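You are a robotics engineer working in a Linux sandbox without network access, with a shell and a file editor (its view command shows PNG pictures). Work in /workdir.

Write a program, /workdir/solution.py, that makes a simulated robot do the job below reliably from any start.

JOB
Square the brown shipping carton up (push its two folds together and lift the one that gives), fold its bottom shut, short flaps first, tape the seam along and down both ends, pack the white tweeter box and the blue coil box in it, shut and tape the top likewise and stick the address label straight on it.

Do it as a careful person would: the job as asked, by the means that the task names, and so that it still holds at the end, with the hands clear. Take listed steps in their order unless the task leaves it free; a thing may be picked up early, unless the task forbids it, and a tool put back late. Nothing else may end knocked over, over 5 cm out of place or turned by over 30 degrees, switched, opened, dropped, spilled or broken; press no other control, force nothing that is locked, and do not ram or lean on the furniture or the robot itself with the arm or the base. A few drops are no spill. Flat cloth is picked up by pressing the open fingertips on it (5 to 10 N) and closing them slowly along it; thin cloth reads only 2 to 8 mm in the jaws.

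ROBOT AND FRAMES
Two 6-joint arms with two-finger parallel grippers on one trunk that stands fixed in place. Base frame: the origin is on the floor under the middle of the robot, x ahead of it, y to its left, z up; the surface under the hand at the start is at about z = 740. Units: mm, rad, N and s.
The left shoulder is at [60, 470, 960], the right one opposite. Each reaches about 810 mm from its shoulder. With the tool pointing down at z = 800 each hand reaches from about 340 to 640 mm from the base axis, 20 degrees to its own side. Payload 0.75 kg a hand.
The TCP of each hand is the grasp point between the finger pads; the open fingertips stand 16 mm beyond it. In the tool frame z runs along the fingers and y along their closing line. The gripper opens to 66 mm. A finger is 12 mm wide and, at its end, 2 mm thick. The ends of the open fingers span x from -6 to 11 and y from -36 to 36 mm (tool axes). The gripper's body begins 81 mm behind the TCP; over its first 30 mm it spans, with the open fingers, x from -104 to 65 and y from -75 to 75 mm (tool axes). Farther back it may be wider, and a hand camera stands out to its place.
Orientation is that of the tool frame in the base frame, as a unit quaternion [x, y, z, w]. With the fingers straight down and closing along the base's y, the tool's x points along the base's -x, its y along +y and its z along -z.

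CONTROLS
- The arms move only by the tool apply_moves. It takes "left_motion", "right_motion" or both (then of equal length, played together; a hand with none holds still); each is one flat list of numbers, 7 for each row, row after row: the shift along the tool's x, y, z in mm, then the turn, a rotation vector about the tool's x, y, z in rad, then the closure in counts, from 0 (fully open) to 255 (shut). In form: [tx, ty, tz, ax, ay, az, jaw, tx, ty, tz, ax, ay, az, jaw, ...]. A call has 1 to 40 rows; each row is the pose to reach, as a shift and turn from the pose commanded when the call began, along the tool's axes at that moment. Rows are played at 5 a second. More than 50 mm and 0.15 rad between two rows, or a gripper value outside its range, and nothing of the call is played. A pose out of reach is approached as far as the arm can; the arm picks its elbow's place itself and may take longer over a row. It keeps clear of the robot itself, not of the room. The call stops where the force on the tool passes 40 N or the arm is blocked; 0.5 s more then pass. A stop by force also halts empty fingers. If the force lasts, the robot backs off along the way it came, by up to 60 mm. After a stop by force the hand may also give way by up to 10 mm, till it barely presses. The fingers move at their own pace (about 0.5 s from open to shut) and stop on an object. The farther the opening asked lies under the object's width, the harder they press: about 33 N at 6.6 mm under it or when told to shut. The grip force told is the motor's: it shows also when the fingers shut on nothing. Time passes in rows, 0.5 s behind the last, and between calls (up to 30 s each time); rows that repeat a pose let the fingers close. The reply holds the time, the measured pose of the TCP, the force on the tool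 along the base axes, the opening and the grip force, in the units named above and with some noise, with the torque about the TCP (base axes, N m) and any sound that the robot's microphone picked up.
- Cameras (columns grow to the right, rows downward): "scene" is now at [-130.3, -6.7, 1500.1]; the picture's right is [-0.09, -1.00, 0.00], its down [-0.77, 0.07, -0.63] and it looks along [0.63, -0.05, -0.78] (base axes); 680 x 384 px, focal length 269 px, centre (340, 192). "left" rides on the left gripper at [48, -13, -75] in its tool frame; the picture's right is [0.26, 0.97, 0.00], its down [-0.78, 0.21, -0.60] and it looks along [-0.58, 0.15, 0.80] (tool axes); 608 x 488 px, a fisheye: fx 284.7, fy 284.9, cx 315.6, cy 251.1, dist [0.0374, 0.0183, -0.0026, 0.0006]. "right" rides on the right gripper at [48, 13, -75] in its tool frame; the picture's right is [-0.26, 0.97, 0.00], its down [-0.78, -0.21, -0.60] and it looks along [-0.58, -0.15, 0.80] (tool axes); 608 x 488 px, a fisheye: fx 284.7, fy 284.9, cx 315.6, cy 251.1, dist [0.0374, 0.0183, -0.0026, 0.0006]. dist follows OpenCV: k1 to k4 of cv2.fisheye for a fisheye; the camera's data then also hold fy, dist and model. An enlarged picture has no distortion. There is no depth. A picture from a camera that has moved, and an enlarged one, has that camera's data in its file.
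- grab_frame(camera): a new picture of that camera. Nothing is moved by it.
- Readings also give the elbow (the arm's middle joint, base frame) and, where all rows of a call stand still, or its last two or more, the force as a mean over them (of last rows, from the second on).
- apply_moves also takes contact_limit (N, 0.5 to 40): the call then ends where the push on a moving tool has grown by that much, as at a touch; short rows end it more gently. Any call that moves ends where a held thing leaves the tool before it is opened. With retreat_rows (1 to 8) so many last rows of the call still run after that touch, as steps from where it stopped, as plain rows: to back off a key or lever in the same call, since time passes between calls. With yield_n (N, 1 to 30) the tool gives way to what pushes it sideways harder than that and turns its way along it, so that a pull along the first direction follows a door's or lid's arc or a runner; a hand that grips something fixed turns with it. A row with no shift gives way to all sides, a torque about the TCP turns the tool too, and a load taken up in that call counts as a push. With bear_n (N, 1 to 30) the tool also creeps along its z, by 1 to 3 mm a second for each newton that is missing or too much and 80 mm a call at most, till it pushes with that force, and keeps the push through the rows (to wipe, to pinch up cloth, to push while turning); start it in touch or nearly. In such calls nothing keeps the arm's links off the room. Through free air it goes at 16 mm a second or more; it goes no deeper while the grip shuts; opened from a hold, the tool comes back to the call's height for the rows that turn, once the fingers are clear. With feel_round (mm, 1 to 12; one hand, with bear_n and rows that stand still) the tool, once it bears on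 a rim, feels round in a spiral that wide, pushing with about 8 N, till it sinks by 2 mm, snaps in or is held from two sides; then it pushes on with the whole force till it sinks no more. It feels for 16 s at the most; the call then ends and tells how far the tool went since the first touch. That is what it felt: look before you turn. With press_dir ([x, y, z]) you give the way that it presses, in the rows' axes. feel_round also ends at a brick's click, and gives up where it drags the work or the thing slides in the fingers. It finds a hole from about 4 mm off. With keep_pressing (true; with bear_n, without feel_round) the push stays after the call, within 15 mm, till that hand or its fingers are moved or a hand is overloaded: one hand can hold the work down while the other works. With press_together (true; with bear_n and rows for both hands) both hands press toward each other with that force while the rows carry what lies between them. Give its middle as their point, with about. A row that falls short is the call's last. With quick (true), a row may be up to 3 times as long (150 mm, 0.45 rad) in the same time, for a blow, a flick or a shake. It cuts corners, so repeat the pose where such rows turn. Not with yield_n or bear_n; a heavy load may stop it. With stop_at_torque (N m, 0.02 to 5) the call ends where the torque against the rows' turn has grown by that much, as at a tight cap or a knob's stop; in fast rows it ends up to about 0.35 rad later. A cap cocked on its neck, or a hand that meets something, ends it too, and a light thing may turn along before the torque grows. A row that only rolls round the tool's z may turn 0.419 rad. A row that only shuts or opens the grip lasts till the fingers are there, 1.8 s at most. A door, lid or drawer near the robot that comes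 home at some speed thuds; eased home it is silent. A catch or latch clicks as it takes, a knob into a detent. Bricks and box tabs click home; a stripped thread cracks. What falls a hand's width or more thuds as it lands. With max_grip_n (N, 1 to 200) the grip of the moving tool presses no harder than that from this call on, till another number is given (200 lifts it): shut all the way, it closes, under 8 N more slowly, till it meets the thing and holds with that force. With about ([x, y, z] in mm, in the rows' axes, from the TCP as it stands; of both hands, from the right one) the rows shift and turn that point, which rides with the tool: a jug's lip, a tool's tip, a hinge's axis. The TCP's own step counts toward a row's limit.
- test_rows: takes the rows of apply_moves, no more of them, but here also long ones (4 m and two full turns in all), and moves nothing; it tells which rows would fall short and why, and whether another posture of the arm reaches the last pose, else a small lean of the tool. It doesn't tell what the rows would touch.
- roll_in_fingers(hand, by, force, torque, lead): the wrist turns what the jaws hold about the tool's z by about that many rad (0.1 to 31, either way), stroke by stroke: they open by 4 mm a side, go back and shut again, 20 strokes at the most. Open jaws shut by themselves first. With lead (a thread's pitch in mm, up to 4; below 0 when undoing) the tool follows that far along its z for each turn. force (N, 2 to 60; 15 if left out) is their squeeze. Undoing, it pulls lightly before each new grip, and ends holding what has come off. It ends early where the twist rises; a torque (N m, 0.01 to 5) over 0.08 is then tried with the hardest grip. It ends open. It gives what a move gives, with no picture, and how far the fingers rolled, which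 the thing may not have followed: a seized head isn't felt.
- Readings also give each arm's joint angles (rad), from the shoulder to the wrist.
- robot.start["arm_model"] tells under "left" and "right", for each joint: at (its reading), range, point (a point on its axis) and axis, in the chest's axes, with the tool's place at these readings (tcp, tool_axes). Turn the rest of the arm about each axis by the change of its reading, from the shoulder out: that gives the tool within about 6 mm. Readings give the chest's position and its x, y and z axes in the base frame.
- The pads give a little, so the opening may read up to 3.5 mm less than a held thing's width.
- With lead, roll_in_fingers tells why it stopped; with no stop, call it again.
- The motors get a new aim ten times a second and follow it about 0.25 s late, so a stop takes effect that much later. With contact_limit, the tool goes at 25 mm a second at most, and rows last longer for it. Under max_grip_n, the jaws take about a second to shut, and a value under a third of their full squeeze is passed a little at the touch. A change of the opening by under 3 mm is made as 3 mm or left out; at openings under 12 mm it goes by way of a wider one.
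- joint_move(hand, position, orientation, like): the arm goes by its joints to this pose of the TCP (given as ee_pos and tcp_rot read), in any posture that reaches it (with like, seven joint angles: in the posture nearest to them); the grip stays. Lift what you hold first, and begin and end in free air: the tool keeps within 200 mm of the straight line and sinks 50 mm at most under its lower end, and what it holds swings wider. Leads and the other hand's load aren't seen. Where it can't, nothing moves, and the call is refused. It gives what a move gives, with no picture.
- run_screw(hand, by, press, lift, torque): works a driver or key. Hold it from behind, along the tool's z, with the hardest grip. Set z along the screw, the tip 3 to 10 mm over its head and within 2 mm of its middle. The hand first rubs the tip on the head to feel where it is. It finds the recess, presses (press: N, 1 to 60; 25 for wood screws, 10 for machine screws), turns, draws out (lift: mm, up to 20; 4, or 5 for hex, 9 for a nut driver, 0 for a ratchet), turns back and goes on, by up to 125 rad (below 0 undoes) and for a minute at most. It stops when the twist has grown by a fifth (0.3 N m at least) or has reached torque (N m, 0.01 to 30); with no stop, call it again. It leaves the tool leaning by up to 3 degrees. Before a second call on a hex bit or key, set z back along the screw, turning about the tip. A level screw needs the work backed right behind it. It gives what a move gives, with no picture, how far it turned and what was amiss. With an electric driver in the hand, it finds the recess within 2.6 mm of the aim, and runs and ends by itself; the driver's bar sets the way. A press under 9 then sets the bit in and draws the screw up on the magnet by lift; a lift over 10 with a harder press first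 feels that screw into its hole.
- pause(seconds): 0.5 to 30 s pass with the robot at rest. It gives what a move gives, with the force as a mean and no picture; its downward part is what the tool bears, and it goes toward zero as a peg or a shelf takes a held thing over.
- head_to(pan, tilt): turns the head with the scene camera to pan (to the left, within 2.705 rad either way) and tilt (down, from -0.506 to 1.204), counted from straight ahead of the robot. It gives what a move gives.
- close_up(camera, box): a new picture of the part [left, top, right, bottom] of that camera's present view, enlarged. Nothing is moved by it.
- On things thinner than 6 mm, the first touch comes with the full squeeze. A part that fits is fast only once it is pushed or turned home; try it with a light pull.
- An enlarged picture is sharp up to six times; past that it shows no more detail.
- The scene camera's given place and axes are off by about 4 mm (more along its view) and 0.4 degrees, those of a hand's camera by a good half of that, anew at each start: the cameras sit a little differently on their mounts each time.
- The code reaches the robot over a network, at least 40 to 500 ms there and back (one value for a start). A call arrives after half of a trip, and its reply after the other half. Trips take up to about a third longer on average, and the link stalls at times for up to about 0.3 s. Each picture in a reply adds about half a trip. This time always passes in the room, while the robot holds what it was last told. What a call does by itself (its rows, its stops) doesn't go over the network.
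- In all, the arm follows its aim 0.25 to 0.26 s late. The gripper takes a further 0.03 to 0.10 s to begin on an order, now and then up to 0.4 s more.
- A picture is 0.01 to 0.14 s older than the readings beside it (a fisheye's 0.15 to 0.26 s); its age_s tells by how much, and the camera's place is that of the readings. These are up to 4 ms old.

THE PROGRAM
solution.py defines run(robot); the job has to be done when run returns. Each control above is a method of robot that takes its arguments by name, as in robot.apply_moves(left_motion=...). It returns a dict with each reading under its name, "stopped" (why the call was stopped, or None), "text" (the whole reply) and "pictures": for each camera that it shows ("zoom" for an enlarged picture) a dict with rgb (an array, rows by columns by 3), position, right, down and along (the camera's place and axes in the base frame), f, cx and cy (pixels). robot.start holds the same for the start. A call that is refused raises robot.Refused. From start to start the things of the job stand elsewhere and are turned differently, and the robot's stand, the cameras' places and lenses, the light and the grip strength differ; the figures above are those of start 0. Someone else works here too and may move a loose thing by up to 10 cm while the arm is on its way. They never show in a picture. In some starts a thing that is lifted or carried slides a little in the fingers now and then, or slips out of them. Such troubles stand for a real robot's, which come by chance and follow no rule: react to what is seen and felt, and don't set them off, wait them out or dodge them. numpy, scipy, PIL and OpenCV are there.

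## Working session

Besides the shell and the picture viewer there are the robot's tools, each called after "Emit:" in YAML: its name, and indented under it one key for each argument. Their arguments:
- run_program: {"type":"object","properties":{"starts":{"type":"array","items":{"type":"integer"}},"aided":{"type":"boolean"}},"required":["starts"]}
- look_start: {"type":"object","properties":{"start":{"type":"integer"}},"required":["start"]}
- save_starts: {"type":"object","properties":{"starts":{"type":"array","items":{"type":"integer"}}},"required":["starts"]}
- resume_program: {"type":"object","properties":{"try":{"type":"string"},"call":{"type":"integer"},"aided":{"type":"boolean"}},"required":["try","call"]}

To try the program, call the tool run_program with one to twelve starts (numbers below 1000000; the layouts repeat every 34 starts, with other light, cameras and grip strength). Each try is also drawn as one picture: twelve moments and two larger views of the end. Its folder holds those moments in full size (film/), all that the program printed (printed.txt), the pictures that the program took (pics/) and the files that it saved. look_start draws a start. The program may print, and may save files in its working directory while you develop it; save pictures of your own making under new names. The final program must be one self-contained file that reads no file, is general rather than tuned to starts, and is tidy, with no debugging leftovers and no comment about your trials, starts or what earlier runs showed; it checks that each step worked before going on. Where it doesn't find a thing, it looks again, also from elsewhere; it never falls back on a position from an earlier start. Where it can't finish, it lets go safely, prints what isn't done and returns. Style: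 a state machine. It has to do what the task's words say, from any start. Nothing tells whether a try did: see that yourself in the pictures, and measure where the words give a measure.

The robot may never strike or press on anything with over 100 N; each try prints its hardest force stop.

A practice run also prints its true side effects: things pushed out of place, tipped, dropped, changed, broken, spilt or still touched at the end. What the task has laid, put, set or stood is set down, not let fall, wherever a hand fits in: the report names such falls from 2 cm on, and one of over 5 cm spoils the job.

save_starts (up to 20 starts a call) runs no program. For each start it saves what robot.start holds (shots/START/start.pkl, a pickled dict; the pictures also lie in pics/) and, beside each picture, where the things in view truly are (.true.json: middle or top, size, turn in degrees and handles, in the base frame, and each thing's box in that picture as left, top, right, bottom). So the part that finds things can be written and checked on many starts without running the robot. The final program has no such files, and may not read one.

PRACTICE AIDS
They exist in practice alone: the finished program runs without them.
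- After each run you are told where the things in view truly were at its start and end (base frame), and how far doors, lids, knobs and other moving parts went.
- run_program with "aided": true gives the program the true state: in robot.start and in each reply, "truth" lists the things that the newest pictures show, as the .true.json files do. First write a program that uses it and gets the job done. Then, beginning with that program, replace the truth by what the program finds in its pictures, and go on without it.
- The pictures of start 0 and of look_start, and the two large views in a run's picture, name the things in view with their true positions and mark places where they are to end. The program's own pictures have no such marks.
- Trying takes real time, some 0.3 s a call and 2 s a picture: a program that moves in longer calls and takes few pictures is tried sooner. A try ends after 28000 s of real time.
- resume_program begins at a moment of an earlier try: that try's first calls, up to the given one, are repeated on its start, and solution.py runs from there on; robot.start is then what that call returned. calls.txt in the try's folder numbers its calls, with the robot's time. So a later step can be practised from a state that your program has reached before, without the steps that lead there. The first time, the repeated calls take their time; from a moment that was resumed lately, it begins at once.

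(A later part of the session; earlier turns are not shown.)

```bash
cd /workdir; wc -l src/*.py; ls runs | tail -5
```

```text
  245 src/a_geometry.py
  261 src/b_vision.py
   94 src/c_things.py
  189 src/d_rig.py
  233 src/e_scene.py
  199 src/f_plans.py
  180 src/g_planner.py
  392 src/h_job.py
  131 src/z_dev.py
 1924 total
087_start27
088_start27
089_start27
090_start27
091_start27
```

```bash
cd /workdir; cat src/h_job.py
```

```text
# ---------------------------------------------------------------- the job

TRIES = 4
# States that go on from another state's hold begin anew with that one.
FALLBACK = {'overbend': 'push_open', 'take_gun': 'hold_flaps', 'tape': 'hold_flaps', 'check_tape': 'hold_flaps'}


class Job:
    """The state machine. Each state does one step, checks it and returns the next state; after trouble the hands
    let go and the state begins anew, with a fresh look."""

    def __init__(self, robot):
        self.rig = Rig(robot)
        self.scene = Scene(self.rig)
        self.planner = Planner(self.scene)
        self.things, self.arms = self.scene.things, self.rig.arms
        self.on_flaps = True            # the carton stands on its top flaps while its bottom is shut
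        self.halves = 0                 # how many halves of the seam are taped
        self.packed = []
        self.tray_home = self.gun_home = self.held_gun = None
        self.left_to_do = ['square the carton', 'shut the bottom', 'pack the boxes', 'shut the top', 'stick the label on',
                           'put the tray back']

    def run(self, state):
        failures = collections.Counter()
        while state:
            step = state.__name__, self.on_flaps, self.halves, len(self.packed)
            try:
                state = state()
            except Trouble as trouble:
                failures[step] += 1
                print(f'{state.__name__}: {trouble}')
                self.let_go()
                state = getattr(self, FALLBACK.get(state.__name__, state.__name__))
                if failures[step] == TRIES:
                    break
        with contextlib.suppress(Trouble):
            self.scene.park(*HANDS)
        print('Not done: ' + ', '.join(self.left_to_do) + '.' if self.left_to_do else 'The job is done.')

    def let_go(self):
        """Lays the tape gun down if it is held; opens the fingers a little and draws the hands back."""
        if self.held_gun:
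            with contextlib.suppress(Trouble):
                self.rig.shift(RIGHT, Z * 40 - Y * 40)
            with contextlib.suppress(Trouble):
                self.lay_gun_down()
        self.scene.free_hands = HANDS
        things = [TABLE_TOP, *self.scene.solids()]
        near = {hand: arm.pose._replace(gap=min(arm.gap + 12, OPEN)) for hand, arm in self.arms.items()
                if clearance(hull(arm.pose), things) < 40}
        for back in (0, 1) if near else ():
            with contextlib.suppress(Trouble):
                self.rig.move({hand: [shifted(pose, back * (Z * 20 - pose.axes[:, 2] * 40))] for hand, pose in near.items()},
                              max_grip_n=200)

    # ------------------------------------------------------------ what several states need

    @property
    def carton(self):
        return self.things[CARTON].values

    def expect_lying(self, values):
        self.things[CARTON] = Thing(functools.partial(lying_carton, shut=not self.on_flaps), values, [10])

    def expect_standing(self, values, flaps):
        model = functools.partial(standing_carton, on_flaps=self.on_flaps)
        self.things[CARTON] = Thing(model, [*values[:3], 90, *flaps], [3] + [8] * 4)

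    def reach_for(self, name, planner):
        def plan_for(values):
            rating, plan = planner(values)
            check(rating > -1, f'the {name} is out of reach')
            return plan

        return self.scene.reach_for(name, plan_for)

    def slide_tray(self, goal):
        """The left hand slides the tray, with what is in it, to the goal."""
        start = self.things[PARTS_TRAY].values
        if norm((goal - start)[:2]) < 12:
            return
        plan = self.reach_for(PARTS_TRAY, lambda values: self.planner.sliding(values, vec(*goal[:2], values[2])))
        self.rig.move(part(plan, 1, 2))
        self.rig.settle(LEFT)
        self.rig.move(part(plan, 2, 3), step=6)
        check(2 < self.rig.grip(LEFT, 0, 12) < 9, "the tray's rim was missed")
        self.rig.move(part(plan, 3, 4), step=8)
        self.rig.grip(LEFT, 17)
        self.rig.move(part(plan, 4))
        for name in (PARTS_TRAY, *(name for name in BOXES if name in self.things)):
            self.things[name].values = self.things[name].values + at(goal - start, 0)
        self.scene.park(LEFT)
        check(norm((self.scene.locate(PARTS_TRAY).values - goal)[:2]) < 15, 'the tray did not come along')
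        for name in BOXES:
            if name in self.things:
                self.scene.glance(name, SCENE, reach=30)

    def squeeze(self, plan):
        """Closes in on the carton from the plan's second poses; gives the rest of the plan, pressing as firmly."""
        self.rig.move(part(plan, 1, 2))
        self.rig.settle(*HANDS)
        way = unit(plan[LEFT][2].place - plan[LEFT][1].place)
        gone = self.rig.advance({LEFT: way, RIGHT: -way}, 30, lag=7, step=2.5)
        check(gone, 'the fingertips do not meet the carton')
        tips = {hand: np.array([pose.place + pose.axes @ TIP for pose in poses]) for hand, poses in plan.items()}
        ways = [unit(right - left) * (gone - 14) for left, right in zip(tips[LEFT], tips[RIGHT])]
        return {hand: [shifted(pose, way * side) for pose, way in zip(plan[hand], ways)][3:]
                for hand, side in ((LEFT, 1), (RIGHT, -1))}

    def bring(self, goal, will_do):
        """Slides and turns the standing carton, stroke by stroke, toward the goal till its place will do."""
        carrying = functools.partial(self.planner.carrying, on_flaps=self.on_flaps)
        for _ in range(7):
            if will_do(self.scene.locate(CARTON).values):
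                return
            end = self.planner.stroke(self.carton[:3], goal, TURNING_SPOTS, body, carrying)
            plan = self.squeeze(self.reach_for(CARTON, lambda values: carrying(values[:3], end)))
            self.rig.move(part(plan, 0, -1), step=8, angle=0.07)
            self.things[CARTON].values[:3] = end
            self.rig.move(part(plan, -1), step=20)
        raise Trouble('the carton does not come to its spot')

    def bring_to_work(self):
        """Makes room, and brings the carton to where both hands can work on it."""
        def will_do(carton):
            return abs(carton[2] + 90) < 30 and self.planner.work_room(carton, self.on_flaps) > 3

        if not will_do(self.scene.locate(CARTON).values):
            if self.planner.free(body(vec(335, -180, -90)), CARTON, FEEDER) < 12:
                self.slide_tray(self.planner.tray_away(self.scene.locate(PARTS_TRAY).values))
            self.bring(self.planner.work_spot(self.on_flaps), will_do)

    # ------------------------------------------------------------ states: squaring up

    def survey(self):
        for hand in HANDS:
            self.rig.take_over(hand)
        self.things.clear()
        self.scene.park(*HANDS)
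        self.rig.turn_head(-0.35, 0.85)
        self.scene.survey()
        self.scene.calibrate()
        self.tray_home = self.scene.locate(PARTS_TRAY).values.copy()
        return self.make_room

    def make_room(self):
        self.slide_tray(self.planner.tray_away(self.scene.locate(PARTS_TRAY).values))
        return self.lay_out

    def lay_out(self):
        """Slides the flat carton to where both hands reach its folds."""
        for _ in range(6):
            if self.planner.flat_room(self.scene.locate(CARTON).values) > 3:
                return self.push_open
            end = self.planner.stroke(self.carton, self.planner.flat_spot(self.carton), FLAT_SPOTS, flat_carton, self.planner.dragging)
            plan = self.reach_for(CARTON, lambda values: self.planner.dragging(values, end))
            self.rig.move(part(plan, 1, 2))
            depths = {hand: self.rig.advance({hand: -Z}, 30, lag=3 + 4 * (hand == LEFT)) for hand in plan}
            check(all(depths.values()), 'the fingertips do not meet the carton')
            plan = offset(plan, {hand: Z * (10 - depth) for hand, depth in depths.items()})
            self.rig.move(part(plan, 2, -1), step=8)
            self.things[CARTON].values = end
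            self.rig.move(part(plan, -1), step=20)
        raise Trouble('the flat carton does not come to its spot')

    def push_open(self):
        """Pushes the folds together, and lifts the right one till the carton stands square."""
        plan = self.reach_for(CARTON, self.planner.squaring)
        frame, left, right = Frame(opened(self.carton, 0)), self.arms[LEFT], self.arms[RIGHT]
        self.rig.move(part(plan, 1, 2))
        self.rig.settle(*HANDS)
        for hand in HANDS:
            check(self.rig.advance({hand: -Z}, 21, lag=2.5), 'the fingertips do not find the table')
        self.rig.shift(RIGHT, Z * (right.lag[2] + 7))
        self.rig.settle(RIGHT)
        self.rig.shift(RIGHT, -frame.u * 12)
        check(self.rig.advance({RIGHT: -frame.u}, 48, lag=14, stall=0.3), 'the folds were missed')
        self.rig.move({RIGHT: [shifted(right.aim, Z * 24), shifted(right.aim, Z * 27 - frame.u * 7)]}, step=4)
        fold = (left.aim.place + left.aim.axes @ TIP - frame.middle) @ frame.u
        self.expect_lying([*frame(fold + LENGTH / 2 + 2)[:2], frame.yaw, 86])
        frame = Frame(self.carton)
        self.rig.move({RIGHT: [on_arc(frame, shear, push) for shear, push in
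                               ((20, 22), (28, 16), (36, 12), (45, 9), (55, 7), (65, 5), (76, 4), (86, 3))]}, step=10)
        check(self.scene.glance(CARTON, SCENE, reach=30) and self.carton[3] > 70, 'the carton has not risen')
        return self.overbend

    def overbend(self):
        """Bends the creases well past square, and holds them there, so that they spring back to square."""
        frame = Frame(self.carton)
        gone = self.rig.advance({RIGHT: -Z}, 30, lag=3.5)
        check(gone, 'the finger does not meet the carton')
        start = self.arms[RIGHT].aim.place - on_arc(frame, self.carton[3], 0).place
        self.rig.shift(LEFT, Z * 8 - frame.u * 10)
        self.scene.park(LEFT)
        self.rig.move({RIGHT: [shifted(on_arc(frame, shear, 0), start) for shear in (*range(90, 131, 5), 132)]}, step=10)
        self.rig.wait(90)
        self.rig.move({RIGHT: [on_arc(frame, shear, 3) for shear in (128, 120, 110, 100, 95)] + [on_arc(frame, 90, -5, 70)]}, step=10)
        self.things[CARTON].values[3] = 90
        check(abs(self.scene.locate(CARTON).values[3] - 90) < 6, 'the carton is not square')
        self.left_to_do.remove('square the carton')
        return self.stand_up

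    def stand_up(self):
        """Takes the lying carton by its upper long flap, and stands it with that end up."""
        goal = self.planner.work_spot(True) if self.on_flaps else self.planner.pack_spot()
        plan = self.reach_for(CARTON, lambda values: self.planner.raising(values, goal, self.on_flaps))
        self.rig.move(part(plan, 1, 2))
        self.rig.settle(RIGHT)
        self.rig.move(part(plan, 2, 3))
        self.rig.move(part(plan, 3, 4), step=5, rest=5, max_grip_n=200)
        check(0.8 < self.arms[RIGHT].gap < 7, 'the flap was missed')
        self.rig.move(part(plan, 4, 7), step=10, angle=0.07)
        self.rig.advance({RIGHT: -Z}, 70, step=4)
        self.expect_standing(goal, [0] * 4)
        self.rig.grip(RIGHT, 30)
        self.rig.shift(RIGHT, Z * 75)
        self.scene.park(RIGHT)
        return self.fold_short if self.on_flaps else self.pack

    # ------------------------------------------------------------ states: shutting an end

    def fold_short(self):
        self.bring_to_work()
        plan = self.reach_for(CARTON, lambda values: self.planner.short_flaps(values, self.on_flaps))
        self.rig.move(part(plan, 1, 2), max_grip_n=200)
        self.rig.settle(*HANDS)
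        self.rig.move(part(plan, 2, -5), step=8)
        for k in (-5, -4, -3):
            with contextlib.suppress(Stopped):
                self.rig.move(part(plan, k, k + 1), rest=4)
        self.rig.move(part(plan, -3), step=15)
        self.things[CARTON].values[4:6] = 90
        return self.fold_long

    def fold_long(self):
        plan = self.reach_for(CARTON, lambda values: self.planner.long_flaps(values, self.on_flaps))
        self.rig.move(part(plan, 1, 2))
        self.rig.settle(*HANDS)
        self.rig.move(part(plan, 2), step=6)
        for hand in HANDS:
            check(self.rig.advance({hand: -Z}, 30, lag=2.5), 'the long flaps were missed')
        self.carton[6:8] = 90
        check(self.scene.glance(CARTON, SCENE, reach=30) and min(self.carton[6:8]) > 80, 'the long flaps do not shut')
        left, frame = self.arms[LEFT], Frame(self.carton)
        self.rig.shift(RIGHT, frame.u * 70)
        self.rig.move({LEFT: [shifted(hold_pose(self.carton, self.on_flaps, 12, along, -24 + gap / 2, gap), -left.lag)
                              for along, gap in ((-60, 0), (-66, 16), (-72, 32), (-78, 48))]}, step=4)
        self.rig.advance({LEFT: -Z}, 36)
        self.rig.shift(RIGHT, Z * 90 + frame.u * 30)
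        self.rig.advance({LEFT: -Z}, 30, lag=1.5)
        return self.take_gun

    def hold_flaps(self):
        """Brings the half of the seam that is not taped to the right, and holds the flaps down with the left hand."""
        self.bring_to_work()
        if min(self.carton[6:8]) < 75:
            return self.fold_long
        self.scene.park(RIGHT)
        plan = self.reach_for(CARTON, lambda values: (0, {LEFT: [hold_pose(values, self.on_flaps, up) for up in (70, 15)]}))
        self.rig.move(part(plan, 1))
        check(self.rig.advance({LEFT: -Z}, 51, lag=9), 'the fingertips do not meet the carton')
        return self.take_gun

    def take_gun(self):
        self.scene.free_hands = [RIGHT]
        plan = self.reach_for(TAPE_GUN, self.planner.arming)
        check(self.scene.glance(CARTON, SCENE, reach=30) and min(self.carton[6:8]) > 80, 'the long flaps are not held')
        self.rig.move(part(plan, 1, 2))
        check(15 < self.rig.grip(RIGHT, 0) < 30, "the tape gun's handle was missed")
        self.gun_home, self.held_gun = self.things.pop(TAPE_GUN).values, IN_LINE
        self.rig.move(part(plan, 2), step=15, angle=0.08, rest=4)
        return self.tape

    def lay_gun_down(self):
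        poses = gun_plan(self.gun_home)[RIGHT]
        self.rig.move({RIGHT: [*poses[:1:-1], poses[1]._replace(gap=0)]}, step=15, angle=0.08)
        self.rig.grip(RIGHT, OPEN)
        self.things[TAPE_GUN], self.held_gun = Thing(lying_gun, self.gun_home), None
        self.rig.move({RIGHT: poses[:1]})

    def weigh_gun(self):
        """Measures where the roller is from the pose that the right hand aims at."""
        aim, held = self.arms[RIGHT].aim, self.held_gun

        def moved(values):
            return Pose(values[:3] + matrix(values[3:6]) @ held.place, matrix(values[3:6]) @ held.axes)

        def solids(values):
            return gun(aim.place + aim.axes @ moved(values).place, aim.axes @ moved(values).axes)

        def model(values):
            return solids(values), [far, corrected(near, self.arms[RIGHT].errors + np.pad(values[6:], (0, 7)))]

        far, near = self.rig.look(SCENE, skeleton(solids(np.zeros(6)))), self.rig.look(RIGHT)
        found = fit(model, np.zeros(11), [8] * 3 + [0.12] * 3 + [0.006] * 5, self.scene.in_front(None), (40, 25, 14, 8, 5, 4))
        check(found.share > 0.5, 'the tape gun is not in the hand')
        self.held_gun = moved(found.values)

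    def tape(self):
        """Tapes from the middle of the seam to its right end, and down that end."""
        for first, last in ((0, 2), (2, 3), (3, 7), (7, 8), (8, 12)):
            self.weigh_gun()
            self.rig.move(roller_plan(self.carton, self.on_flaps, self.held_gun, ROLLER_WAY[first:last]), step=8, angle=0.06, rest=4)
        self.lay_gun_down()
        return self.check_tape

    def check_tape(self):
        self.rig.move({LEFT: [hold_pose(self.carton, self.on_flaps, 70)]})
        self.scene.free_hands = HANDS
        frame = Frame(self.scene.locate(CARTON).values)
        self.scene.travel(RIGHT, put(frame(240, 0, wall_middle(self.on_flaps) - TABLE + 100), tool(frame.yaw + 180, 40, 180), OPEN), rest=6)
        self.rig.look(RIGHT)
        self.halves += 1
        if self.halves == 1:
            self.carton[2] -= 180
            return self.hold_flaps
        self.halves = 0
        self.left_to_do.pop(0)
        return self.lay_over if self.on_flaps else self.stick_label

    def lay_over(self):
        lying = self.planner.lying_spot(self.scene.locate(CARTON).values[:3])
        plan = self.squeeze(self.reach_for(CARTON, lambda values: self.planner.tipping(values, lying)))
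        self.rig.move(plan, step=8, angle=0.06)
        self.on_flaps = False
        self.expect_lying(lying)
        self.scene.park(*HANDS)
        return self.stand_up

    # ------------------------------------------------------------ states: packing and labelling

    def pack(self):
        name = [name for name in BOXES if name not in self.packed][0]
        floor = TABLE + 4 + sum(BOXES[other][2] for other in self.packed)
        self.scene.locate(CARTON)
        self.slide_tray(self.planner.tray_near(self.scene.locate(PARTS_TRAY).values, self.carton))
        plan = self.reach_for(name, lambda values: self.planner.packing(name, values, self.carton, floor))
        self.rig.settle(RIGHT)
        self.rig.move(part(plan, 1, 2), step=6)
        check(abs(self.rig.grip(RIGHT, 0, 10) - BOXES[name][0]) < 5, f'the {name} box was missed')
        self.rig.move(part(plan, 2, 6), step=15)
        self.rig.advance({RIGHT: -Z}, 40, lag=3)
        self.rig.grip(RIGHT, OPEN)
        self.rig.move({RIGHT: [plan[RIGHT][4]._replace(gap=OPEN)]})
        self.packed.append(name)
        del self.things[name]
        if len(self.packed) < len(BOXES):
            return self.pack
        self.left_to_do.pop(0)
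        return self.fold_short

    def stick_label(self):
        self.scene.park(RIGHT)
        spot = label_spot(self.scene.locate(CARTON).values)
        rating, option = self.planner.labelling(self.scene.locate(FEEDER).values, self.carton)
        plan = self.reach_for(FEEDER, lambda values: (rating, peel_plan(values, *option)))
        self.rig.move(part(plan, 1, 2))
        self.rig.settle(LEFT)
        self.rig.move(part(plan, 2, 3), step=4)
        self.rig.grip(LEFT, 0)
        self.rig.move(part(plan, 4), step=5)
        plan = lay_plan(spot, *option)
        self.scene.travel(LEFT, plan[LEFT][0])
        self.rig.settle(LEFT)
        self.rig.move(part(plan, 1, 6), step=4)
        self.scene.travel(RIGHT, dab_pose(spot, 20, 70))
        self.dab(spot, 20)
        self.rig.move(part(plan, 6), step=4)
        self.scene.park(LEFT)
        for along in (48, -15, -48):
            self.rig.shift(RIGHT, Z * 30)
            self.dab(spot, along)
        self.rig.shift(RIGHT, Z * 60)
        self.left_to_do.pop(0)
        return self.tidy_up

    def dab(self, spot, along):
        self.rig.move({RIGHT: [dab_pose(spot, along, 25), dab_pose(spot, along, 8)]})
        self.rig.advance({RIGHT: -Z}, 24, lag=3)

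    def tidy_up(self):
        self.scene.park(RIGHT)
        self.slide_tray(self.tray_home)
        self.left_to_do.pop(0)


def run(robot):
    job = Job(robot)
    job.run(job.survey)
```

```bash
cd /workdir; cat src/a_geometry.py src/c_things.py
```

```text
"""Square, fold, tape, pack, shut and label a shipping carton with two arms.

The job is a state machine (class Job, at the end of the file). Things are found by fitting simple solid
models to the pictures; the same fit calibrates the arms and the cameras. Lengths are in mm, and angles
are in degrees except for joint angles and rotation vectors.
"""
import collections
import contextlib
import functools
import itertools
from collections import namedtuple

import cv2
import numpy as np
from scipy.ndimage import map_coordinates
from scipy.spatial.transform import Rotation

# ---------------------------------------------------------------- geometry

X, Y, Z = np.eye(3)
LEFT, RIGHT = HANDS = 'left', 'right'
TABLE = 740.0


class Trouble(Exception):
    """A step did not go as planned."""


def check(condition, complaint):
    if not condition:
        raise Trouble(complaint)


def vec(*values):
    return np.array(values, float)


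def norm(v):
    return float(np.linalg.norm(v))


def unit(v):
    return np.asarray(v, float) / norm(v)


def at(point, z):
    """The point's place on the table, at height z."""
    return vec(point[0], point[1], z)


def matrix(rotvec):
    return cv2.Rodrigues(np.asarray(rotvec, float))[0]


def rotvec(rotation):
    return Rotation.from_matrix(rotation).as_rotvec()


def turn(axis, angle):
    return matrix(unit(axis) * np.radians(angle))


def sin(angle):
    return np.sin(np.radians(angle))


def cos(angle):
    return np.cos(np.radians(angle))


def heading(angle):
    return vec(cos(angle), sin(angle), 0)


def azimuth(v):
    return float(np.degrees(np.arctan2(v[1], v[0])))


def wrap(angle, period=360):
    return (angle + period / 2) % period - period / 2


def ramp(x, low, high):
    return np.clip((x - low) / (high - low), 0, 1)


def tool(toward, tilt=0.0, roll=0.0):
    """Fingers that lean from straight down toward an azimuth; at roll 0 they close across the lean."""
    return turn(Z, toward) @ turn(Y, -tilt) @ np.diag([-1.0, 1, -1]) @ turn(Z, roll)


def flush(toward, tilt, wall):
    """A leaning tool, rolled so that the edges of its fingertips lie along the wall with the normal `wall`."""
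    axes = tool(toward, tilt)
    edge = unit(np.cross(axes[:, 2], wall))
    return np.stack([edge, np.cross(axes[:, 2], edge), axes[:, 2]], 1)


Pose = namedtuple('Pose', 'place axes gap', defaults=[None])
OPEN = 66.0
TIP = vec(0, 0, 16)


def put(point, axes, gap=None, on=TIP):
    """The pose that brings the tool's point `on` to `point`."""
    return Pose(point - axes @ on, axes, gap)


def shifted(pose, by, gap=None):
    return Pose(pose.place + by, pose.axes, pose.gap if gap is None else gap)


def between(a, b, share):
    return Pose(a.place + (b.place - a.place) * share, a.axes @ matrix(rotvec(a.axes.T @ b.axes) * share), b.gap)


class Frame:
    """A thing's axes on the table, from [x, y, yaw, ...]: u along it, v across it."""

    def __init__(self, values):
        self.middle, self.yaw = at(values, TABLE), values[2]
        self.u, self.v = heading(self.yaw), heading(self.yaw + 90)

    def __call__(self, along, across=0.0, up=0.0):
        return self.middle + self.u * along + self.v * across + Z * up


def apart(a, b):
    """How far two [x, y, yaw, ...] differ; a degree counts as 3 mm."""
    return norm((a[:3] - b[:3]) * vec(1, 1, 3))


def steps(a, b, length, angle):
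    """How many steps of at most this length and angle (rad) lead from pose a to pose b."""
    return int(np.ceil(max(norm(b.place - a.place) / length, norm(rotvec(a.axes.T @ b.axes)) / angle, 1e-6)))


# ---------------------------------------------------------------- arm kinematics

SHOULDER = {LEFT: vec(60, 470, 960), RIGHT: vec(60, -470, 960)}
MIRROR = {LEFT: -1, RIGHT: 1}
UPPER_ARM, FOREARM, HAND = vec(59.55, 0, 300), 300.0, 199.7
# The joint ranges, narrowed to keep off the stretched elbow and the straight wrist.
LOWEST = np.radians([-170, -100, 35, -173, 9, -173])
HIGHEST = np.radians([170, 69, 172, 173, 124, 173])
PLATFORM = vec(180, 0, 833)
# Points on the gripper, in tool axes: a finger from its pad outward, the rail, the cameras and the wrist.
FINGER = vec((2, 2, 16), (-14, 13, -10), (11, 13, -10), (-29, 23, -40), (24, 23, -40))
BODY = vec(*itertools.product((-40, 27), (-76, -38, 0, 38, 76), (-72, -102)),
           *itertools.product((-115, -78), (-22, 22), (-90, -135)), (62, -15, -70), (62, 15, -70),
           *itertools.product((-30, 30), (-30, 30), (-150, -200)))


def about_z(a):
    c, s = np.cos(a), np.sin(a)
    return np.array([[c, -s, 0], [s, c, 0], [0, 0, 1]])


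def about_y(a):
    c, s = np.cos(a), np.sin(a)
    return np.array([[c, 0, s], [0, 1, 0], [-s, 0, c]])


def forward(hand, q):
    s = MIRROR[hand]
    upper = about_z(s * q[0]) @ about_y(q[1])
    fore = upper @ about_y(q[2])
    axes = fore @ about_z(s * q[3]) @ about_y(q[4]) @ about_z(s * q[5])
    return Pose(SHOULDER[hand] + upper @ UPPER_ARM + fore[:, 2] * FOREARM + axes[:, 2] * HAND, axes)


def wrist(hand, pose):
    return pose.place - pose.axes[:, 2] * HAND - SHOULDER[hand]


def inverse(hand, pose):
    """Joint angles for the pose; out of reach, the elbow's angle comes out beyond its range."""
    s, w = MIRROR[hand], wrist(hand, pose)
    upper, bend = norm(UPPER_ARM), np.arctan2(UPPER_ARM[0], UPPER_ARM[2])
    c = (w @ w - upper ** 2 - FOREARM ** 2) / (2 * upper * FOREARM)
    elbow = np.arccos(np.clip(c, -1, 1)) - max(c - 1, 0) * 5
    swing = np.arctan2(w[1], w[0])
    lift = np.arctan2(np.hypot(w[0], w[1]), w[2]) - np.arctan2(FOREARM * np.sin(elbow), upper + FOREARM * np.cos(elbow))
    m = (about_z(swing) @ about_y(lift + elbow)).T @ pose.axes
    return vec(s * swing, lift - bend, elbow + bend, s * np.arctan2(m[1, 2], m[0, 2]),
               np.arccos(np.clip(m[2, 2], -1, 1)), s * np.arctan2(m[2, 1], -m[2, 0]))


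def hull(pose):
    """The gripper's outermost points."""
    finger = FINGER + Y * (OPEN if pose.gap is None else pose.gap) / 2
    return pose.place + np.vstack([finger, finger * vec(1, -1, 1), BODY]) @ pose.axes.T


def room(hand, pose):
    """The room, in degrees or steps of 3 mm, that is left to the joints' ends and to the robot's own body."""
    q, w, points = inverse(hand, pose), wrist(hand, pose), hull(pose)
    joints = np.degrees(min((q - LOWEST).min(), (HIGHEST - q).min()))
    platform = np.maximum(points[:, 0] - PLATFORM[0], points[:, 2] - PLATFORM[2]).min() - 5
    return min(joints, (np.hypot(w[0], w[1]) - 175) / 3, platform / 3)


def filled(poses):
    """The poses, with more of them between."""
    path = poses[:1]
    for a, b in zip(poses, poses[1:]):
        n = steps(a, b, 40, 0.2)
        path += [between(a, b, k / n) for k in range(1, n + 1)]
    return path


def ease(plan):
    """The least room along a plan, which gives each hand a list of poses; below 0 it can't be played."""
    least = np.inf
    for hand, poses in plan.items():
        path = filled(poses)
        jump = np.abs(np.diff([inverse(hand, p) for p in path + path[-1:]], axis=0)).max()
        least = min(least, min(room(hand, p) for p in path), 100 * (1.2 - jump))
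    return least


def best(options, rating, enough=8.0):
    """The first option that is rated well enough, else the best one; with its rating."""
    found = (-np.inf, None)
    for option in options:
        found = max(found, (rating(option), option), key=lambda rated: rated[0])
        if found[0] >= enough:
            break
    return found


def choose(options, rating, what, enough=8.0):
    rated, option = best(options, rating, enough)
    check(rated > 0, f'there is no room to {what}')
    return option


def least(ratings):
    """The lowest of the ratings; those after a bad one are not worked out."""
    lowest = np.inf
    for rating in ratings:
        lowest = min(lowest, rating)
        if lowest < 0:
            break
    return lowest


# ---------------------------------------------------------------- the things of the job
# Each model turns [x, y, yaw, ...] into solids.

LENGTH, WIDTH, WALL, FLAP, CARD = 220.0, 150.0, 101.0, 74.0, 3.5
LONG_HINGE, SHORT_HINGE = 52.0, 48.0            # from the middle of the walls
FLAT_LENGTH, FLAT_WIDTH = 370.0, 252.5
BOXES = {'white': (56.0, 75.0, 48.0), 'blue': (50.0, 85.0, 40.0)}
TRAY, TRAY_FLOOR = (190.0, 140.0, 13.0), TABLE + 5
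LABEL, FEEDER_TOP = (115.0, 76.5), TABLE + 75
HANDLE = vec(-234.5, 33.5, 0)                   # in the gun's axes: from the roller, x along the handle
GUN_MIDDLE = TABLE + 29


def placed(values, z, parts):
    axes = turn(Z, values[2])
    return [Solid(at(values, z) + axes @ vec(*offset), axes, shape, colour) for offset, shape, colour in parts]


def flat_carton(values):
    """About its middle; the yaw points from the short top panel to the long one."""
    return placed(values, TABLE, [((-75, 0, 1.75), block(218, FLAT_WIDTH, CARD), 'card'),
                                  ((75, 0, 10.5), block(219, FLAT_WIDTH, CARD), 'card'),
                                  ((0.5, 0, 5.5), block(FLAT_LENGTH - 1, 245, 5), 'card')])


def tube(middle, axes, shear, upper, lower):
    """The opened carton: x runs along the long walls, z along the tube. The flaps at its two ends are folded
    inward by the angles in `upper` and `lower`, in the order -x, +x, -y, +y."""
    across = heading(shear)
    solids = []
    for k, (offset, along, length, hinge) in enumerate([
            (-X * LENGTH / 2, -across, WIDTH, SHORT_HINGE), (X * LENGTH / 2, across, WIDTH, SHORT_HINGE),
            (-across * WIDTH / 2, X, LENGTH, LONG_HINGE), (across * WIDTH / 2, -X, LENGTH, LONG_HINGE)]):
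        out = np.cross(along, Z)
        wall = np.stack([along, -out, Z], 1)
        solids.append(Solid(middle + axes @ (offset + out * CARD / 2), axes @ wall, block(length + 3, CARD, WALL), 'card'))
        for end, angle in ((1, upper[k]), (-1, lower[k])):
            flap = wall @ turn(X, -end * angle)
            place = offset + Z * end * hinge + flap @ vec(0, -CARD / 2, end * FLAP / 2)
            solids.append(Solid(middle + axes @ place, axes @ flap, block(length - 4, CARD, FLAP), 'card'))
    return solids


def lying_carton(values, shut=False):
    """About the long wall that it lies on: [x, y, yaw, shear]. Its far end may be shut."""
    middle = Frame(values)(WIDTH / 2 * cos(values[3]), 0, CARD + WIDTH / 2 * sin(values[3]))
    return tube(middle, turn(Z, values[2]) @ turn(X, 90), values[3], [0] * 4, [90 * shut] * 4)


def wall_middle(on_flaps):
    return TABLE + LONG_HINGE + (FLAP if on_flaps else 0.3)


def standing_carton(values, on_flaps):
    """On its top flaps or on its shut bottom: [x, y, yaw, shear, four upper flap angles]."""
    return tube(at(values, wall_middle(on_flaps)), turn(Z, values[2]), values[3], values[4:8], [90 * (not on_flaps)] * 4)


def tray(values):
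    rim = tuple((x * (TRAY[0] / 2 - 13) + 13 * cos(a + b), y * (TRAY[1] / 2 - 13) + 13 * sin(a + b))
                for a, x, y in ((0, 1, 1), (90, -1, 1), (180, -1, -1), (270, 1, -1)) for b in (0, 45, 90))
    return placed(values, TABLE, [((0, 0, 8), prism(rim, 5), 'orange')])


def box(name, values, floor=TRAY_FLOOR):
    width, length, height = BOXES[name]
    top = (0, block(width, length, 1)) if name == 'white' else (12.3, block(43, 45, 1))
    return placed(values, floor, [((0, 0, height / 2 - 0.5), block(width, length, height - 1), name),
                                  ((0, top[0], height - 0.5), top[1], 'bright')])


def feeder(values):
    """About the label's middle; the yaw points from the label's free end into the feeder."""
    return placed(values, TABLE, [((30, 0, 36), block(108, 118, 72), 'dark'), ((0, 0, 75), block(*LABEL, 0.5), 'bright')])


def label(values, z):
    return placed(values, z, [((0, 0, 0), block(*LABEL, 0.5), 'bright')])


def gun(roller, axes):
    """The tape gun about its roller; z points to the side that is up as it lies."""
    plate = prism(((8, -5), (6, 12), (-95, 62), (-172, 62), (-172, 0), (-80, -14)), 3)
    parts = [((-105.5, 59, 1.5), drum(53.7, 47), 'orange'), (HANDLE + X * 3, block(124, 21, 31), 'red'),
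             ((0, 0, -27.5), plate, None), ((0, 0, 0), drum(12, 52), None)]
    return [Solid(roller + axes @ vec(*offset), axes, shape, colour) for offset, shape, colour in parts]


def lying_gun(values):
    """About the middle of its handle."""
    axes = turn(Z, values[2])
    return gun(at(values, GUN_MIDDLE) - axes @ HANDLE, axes)
```

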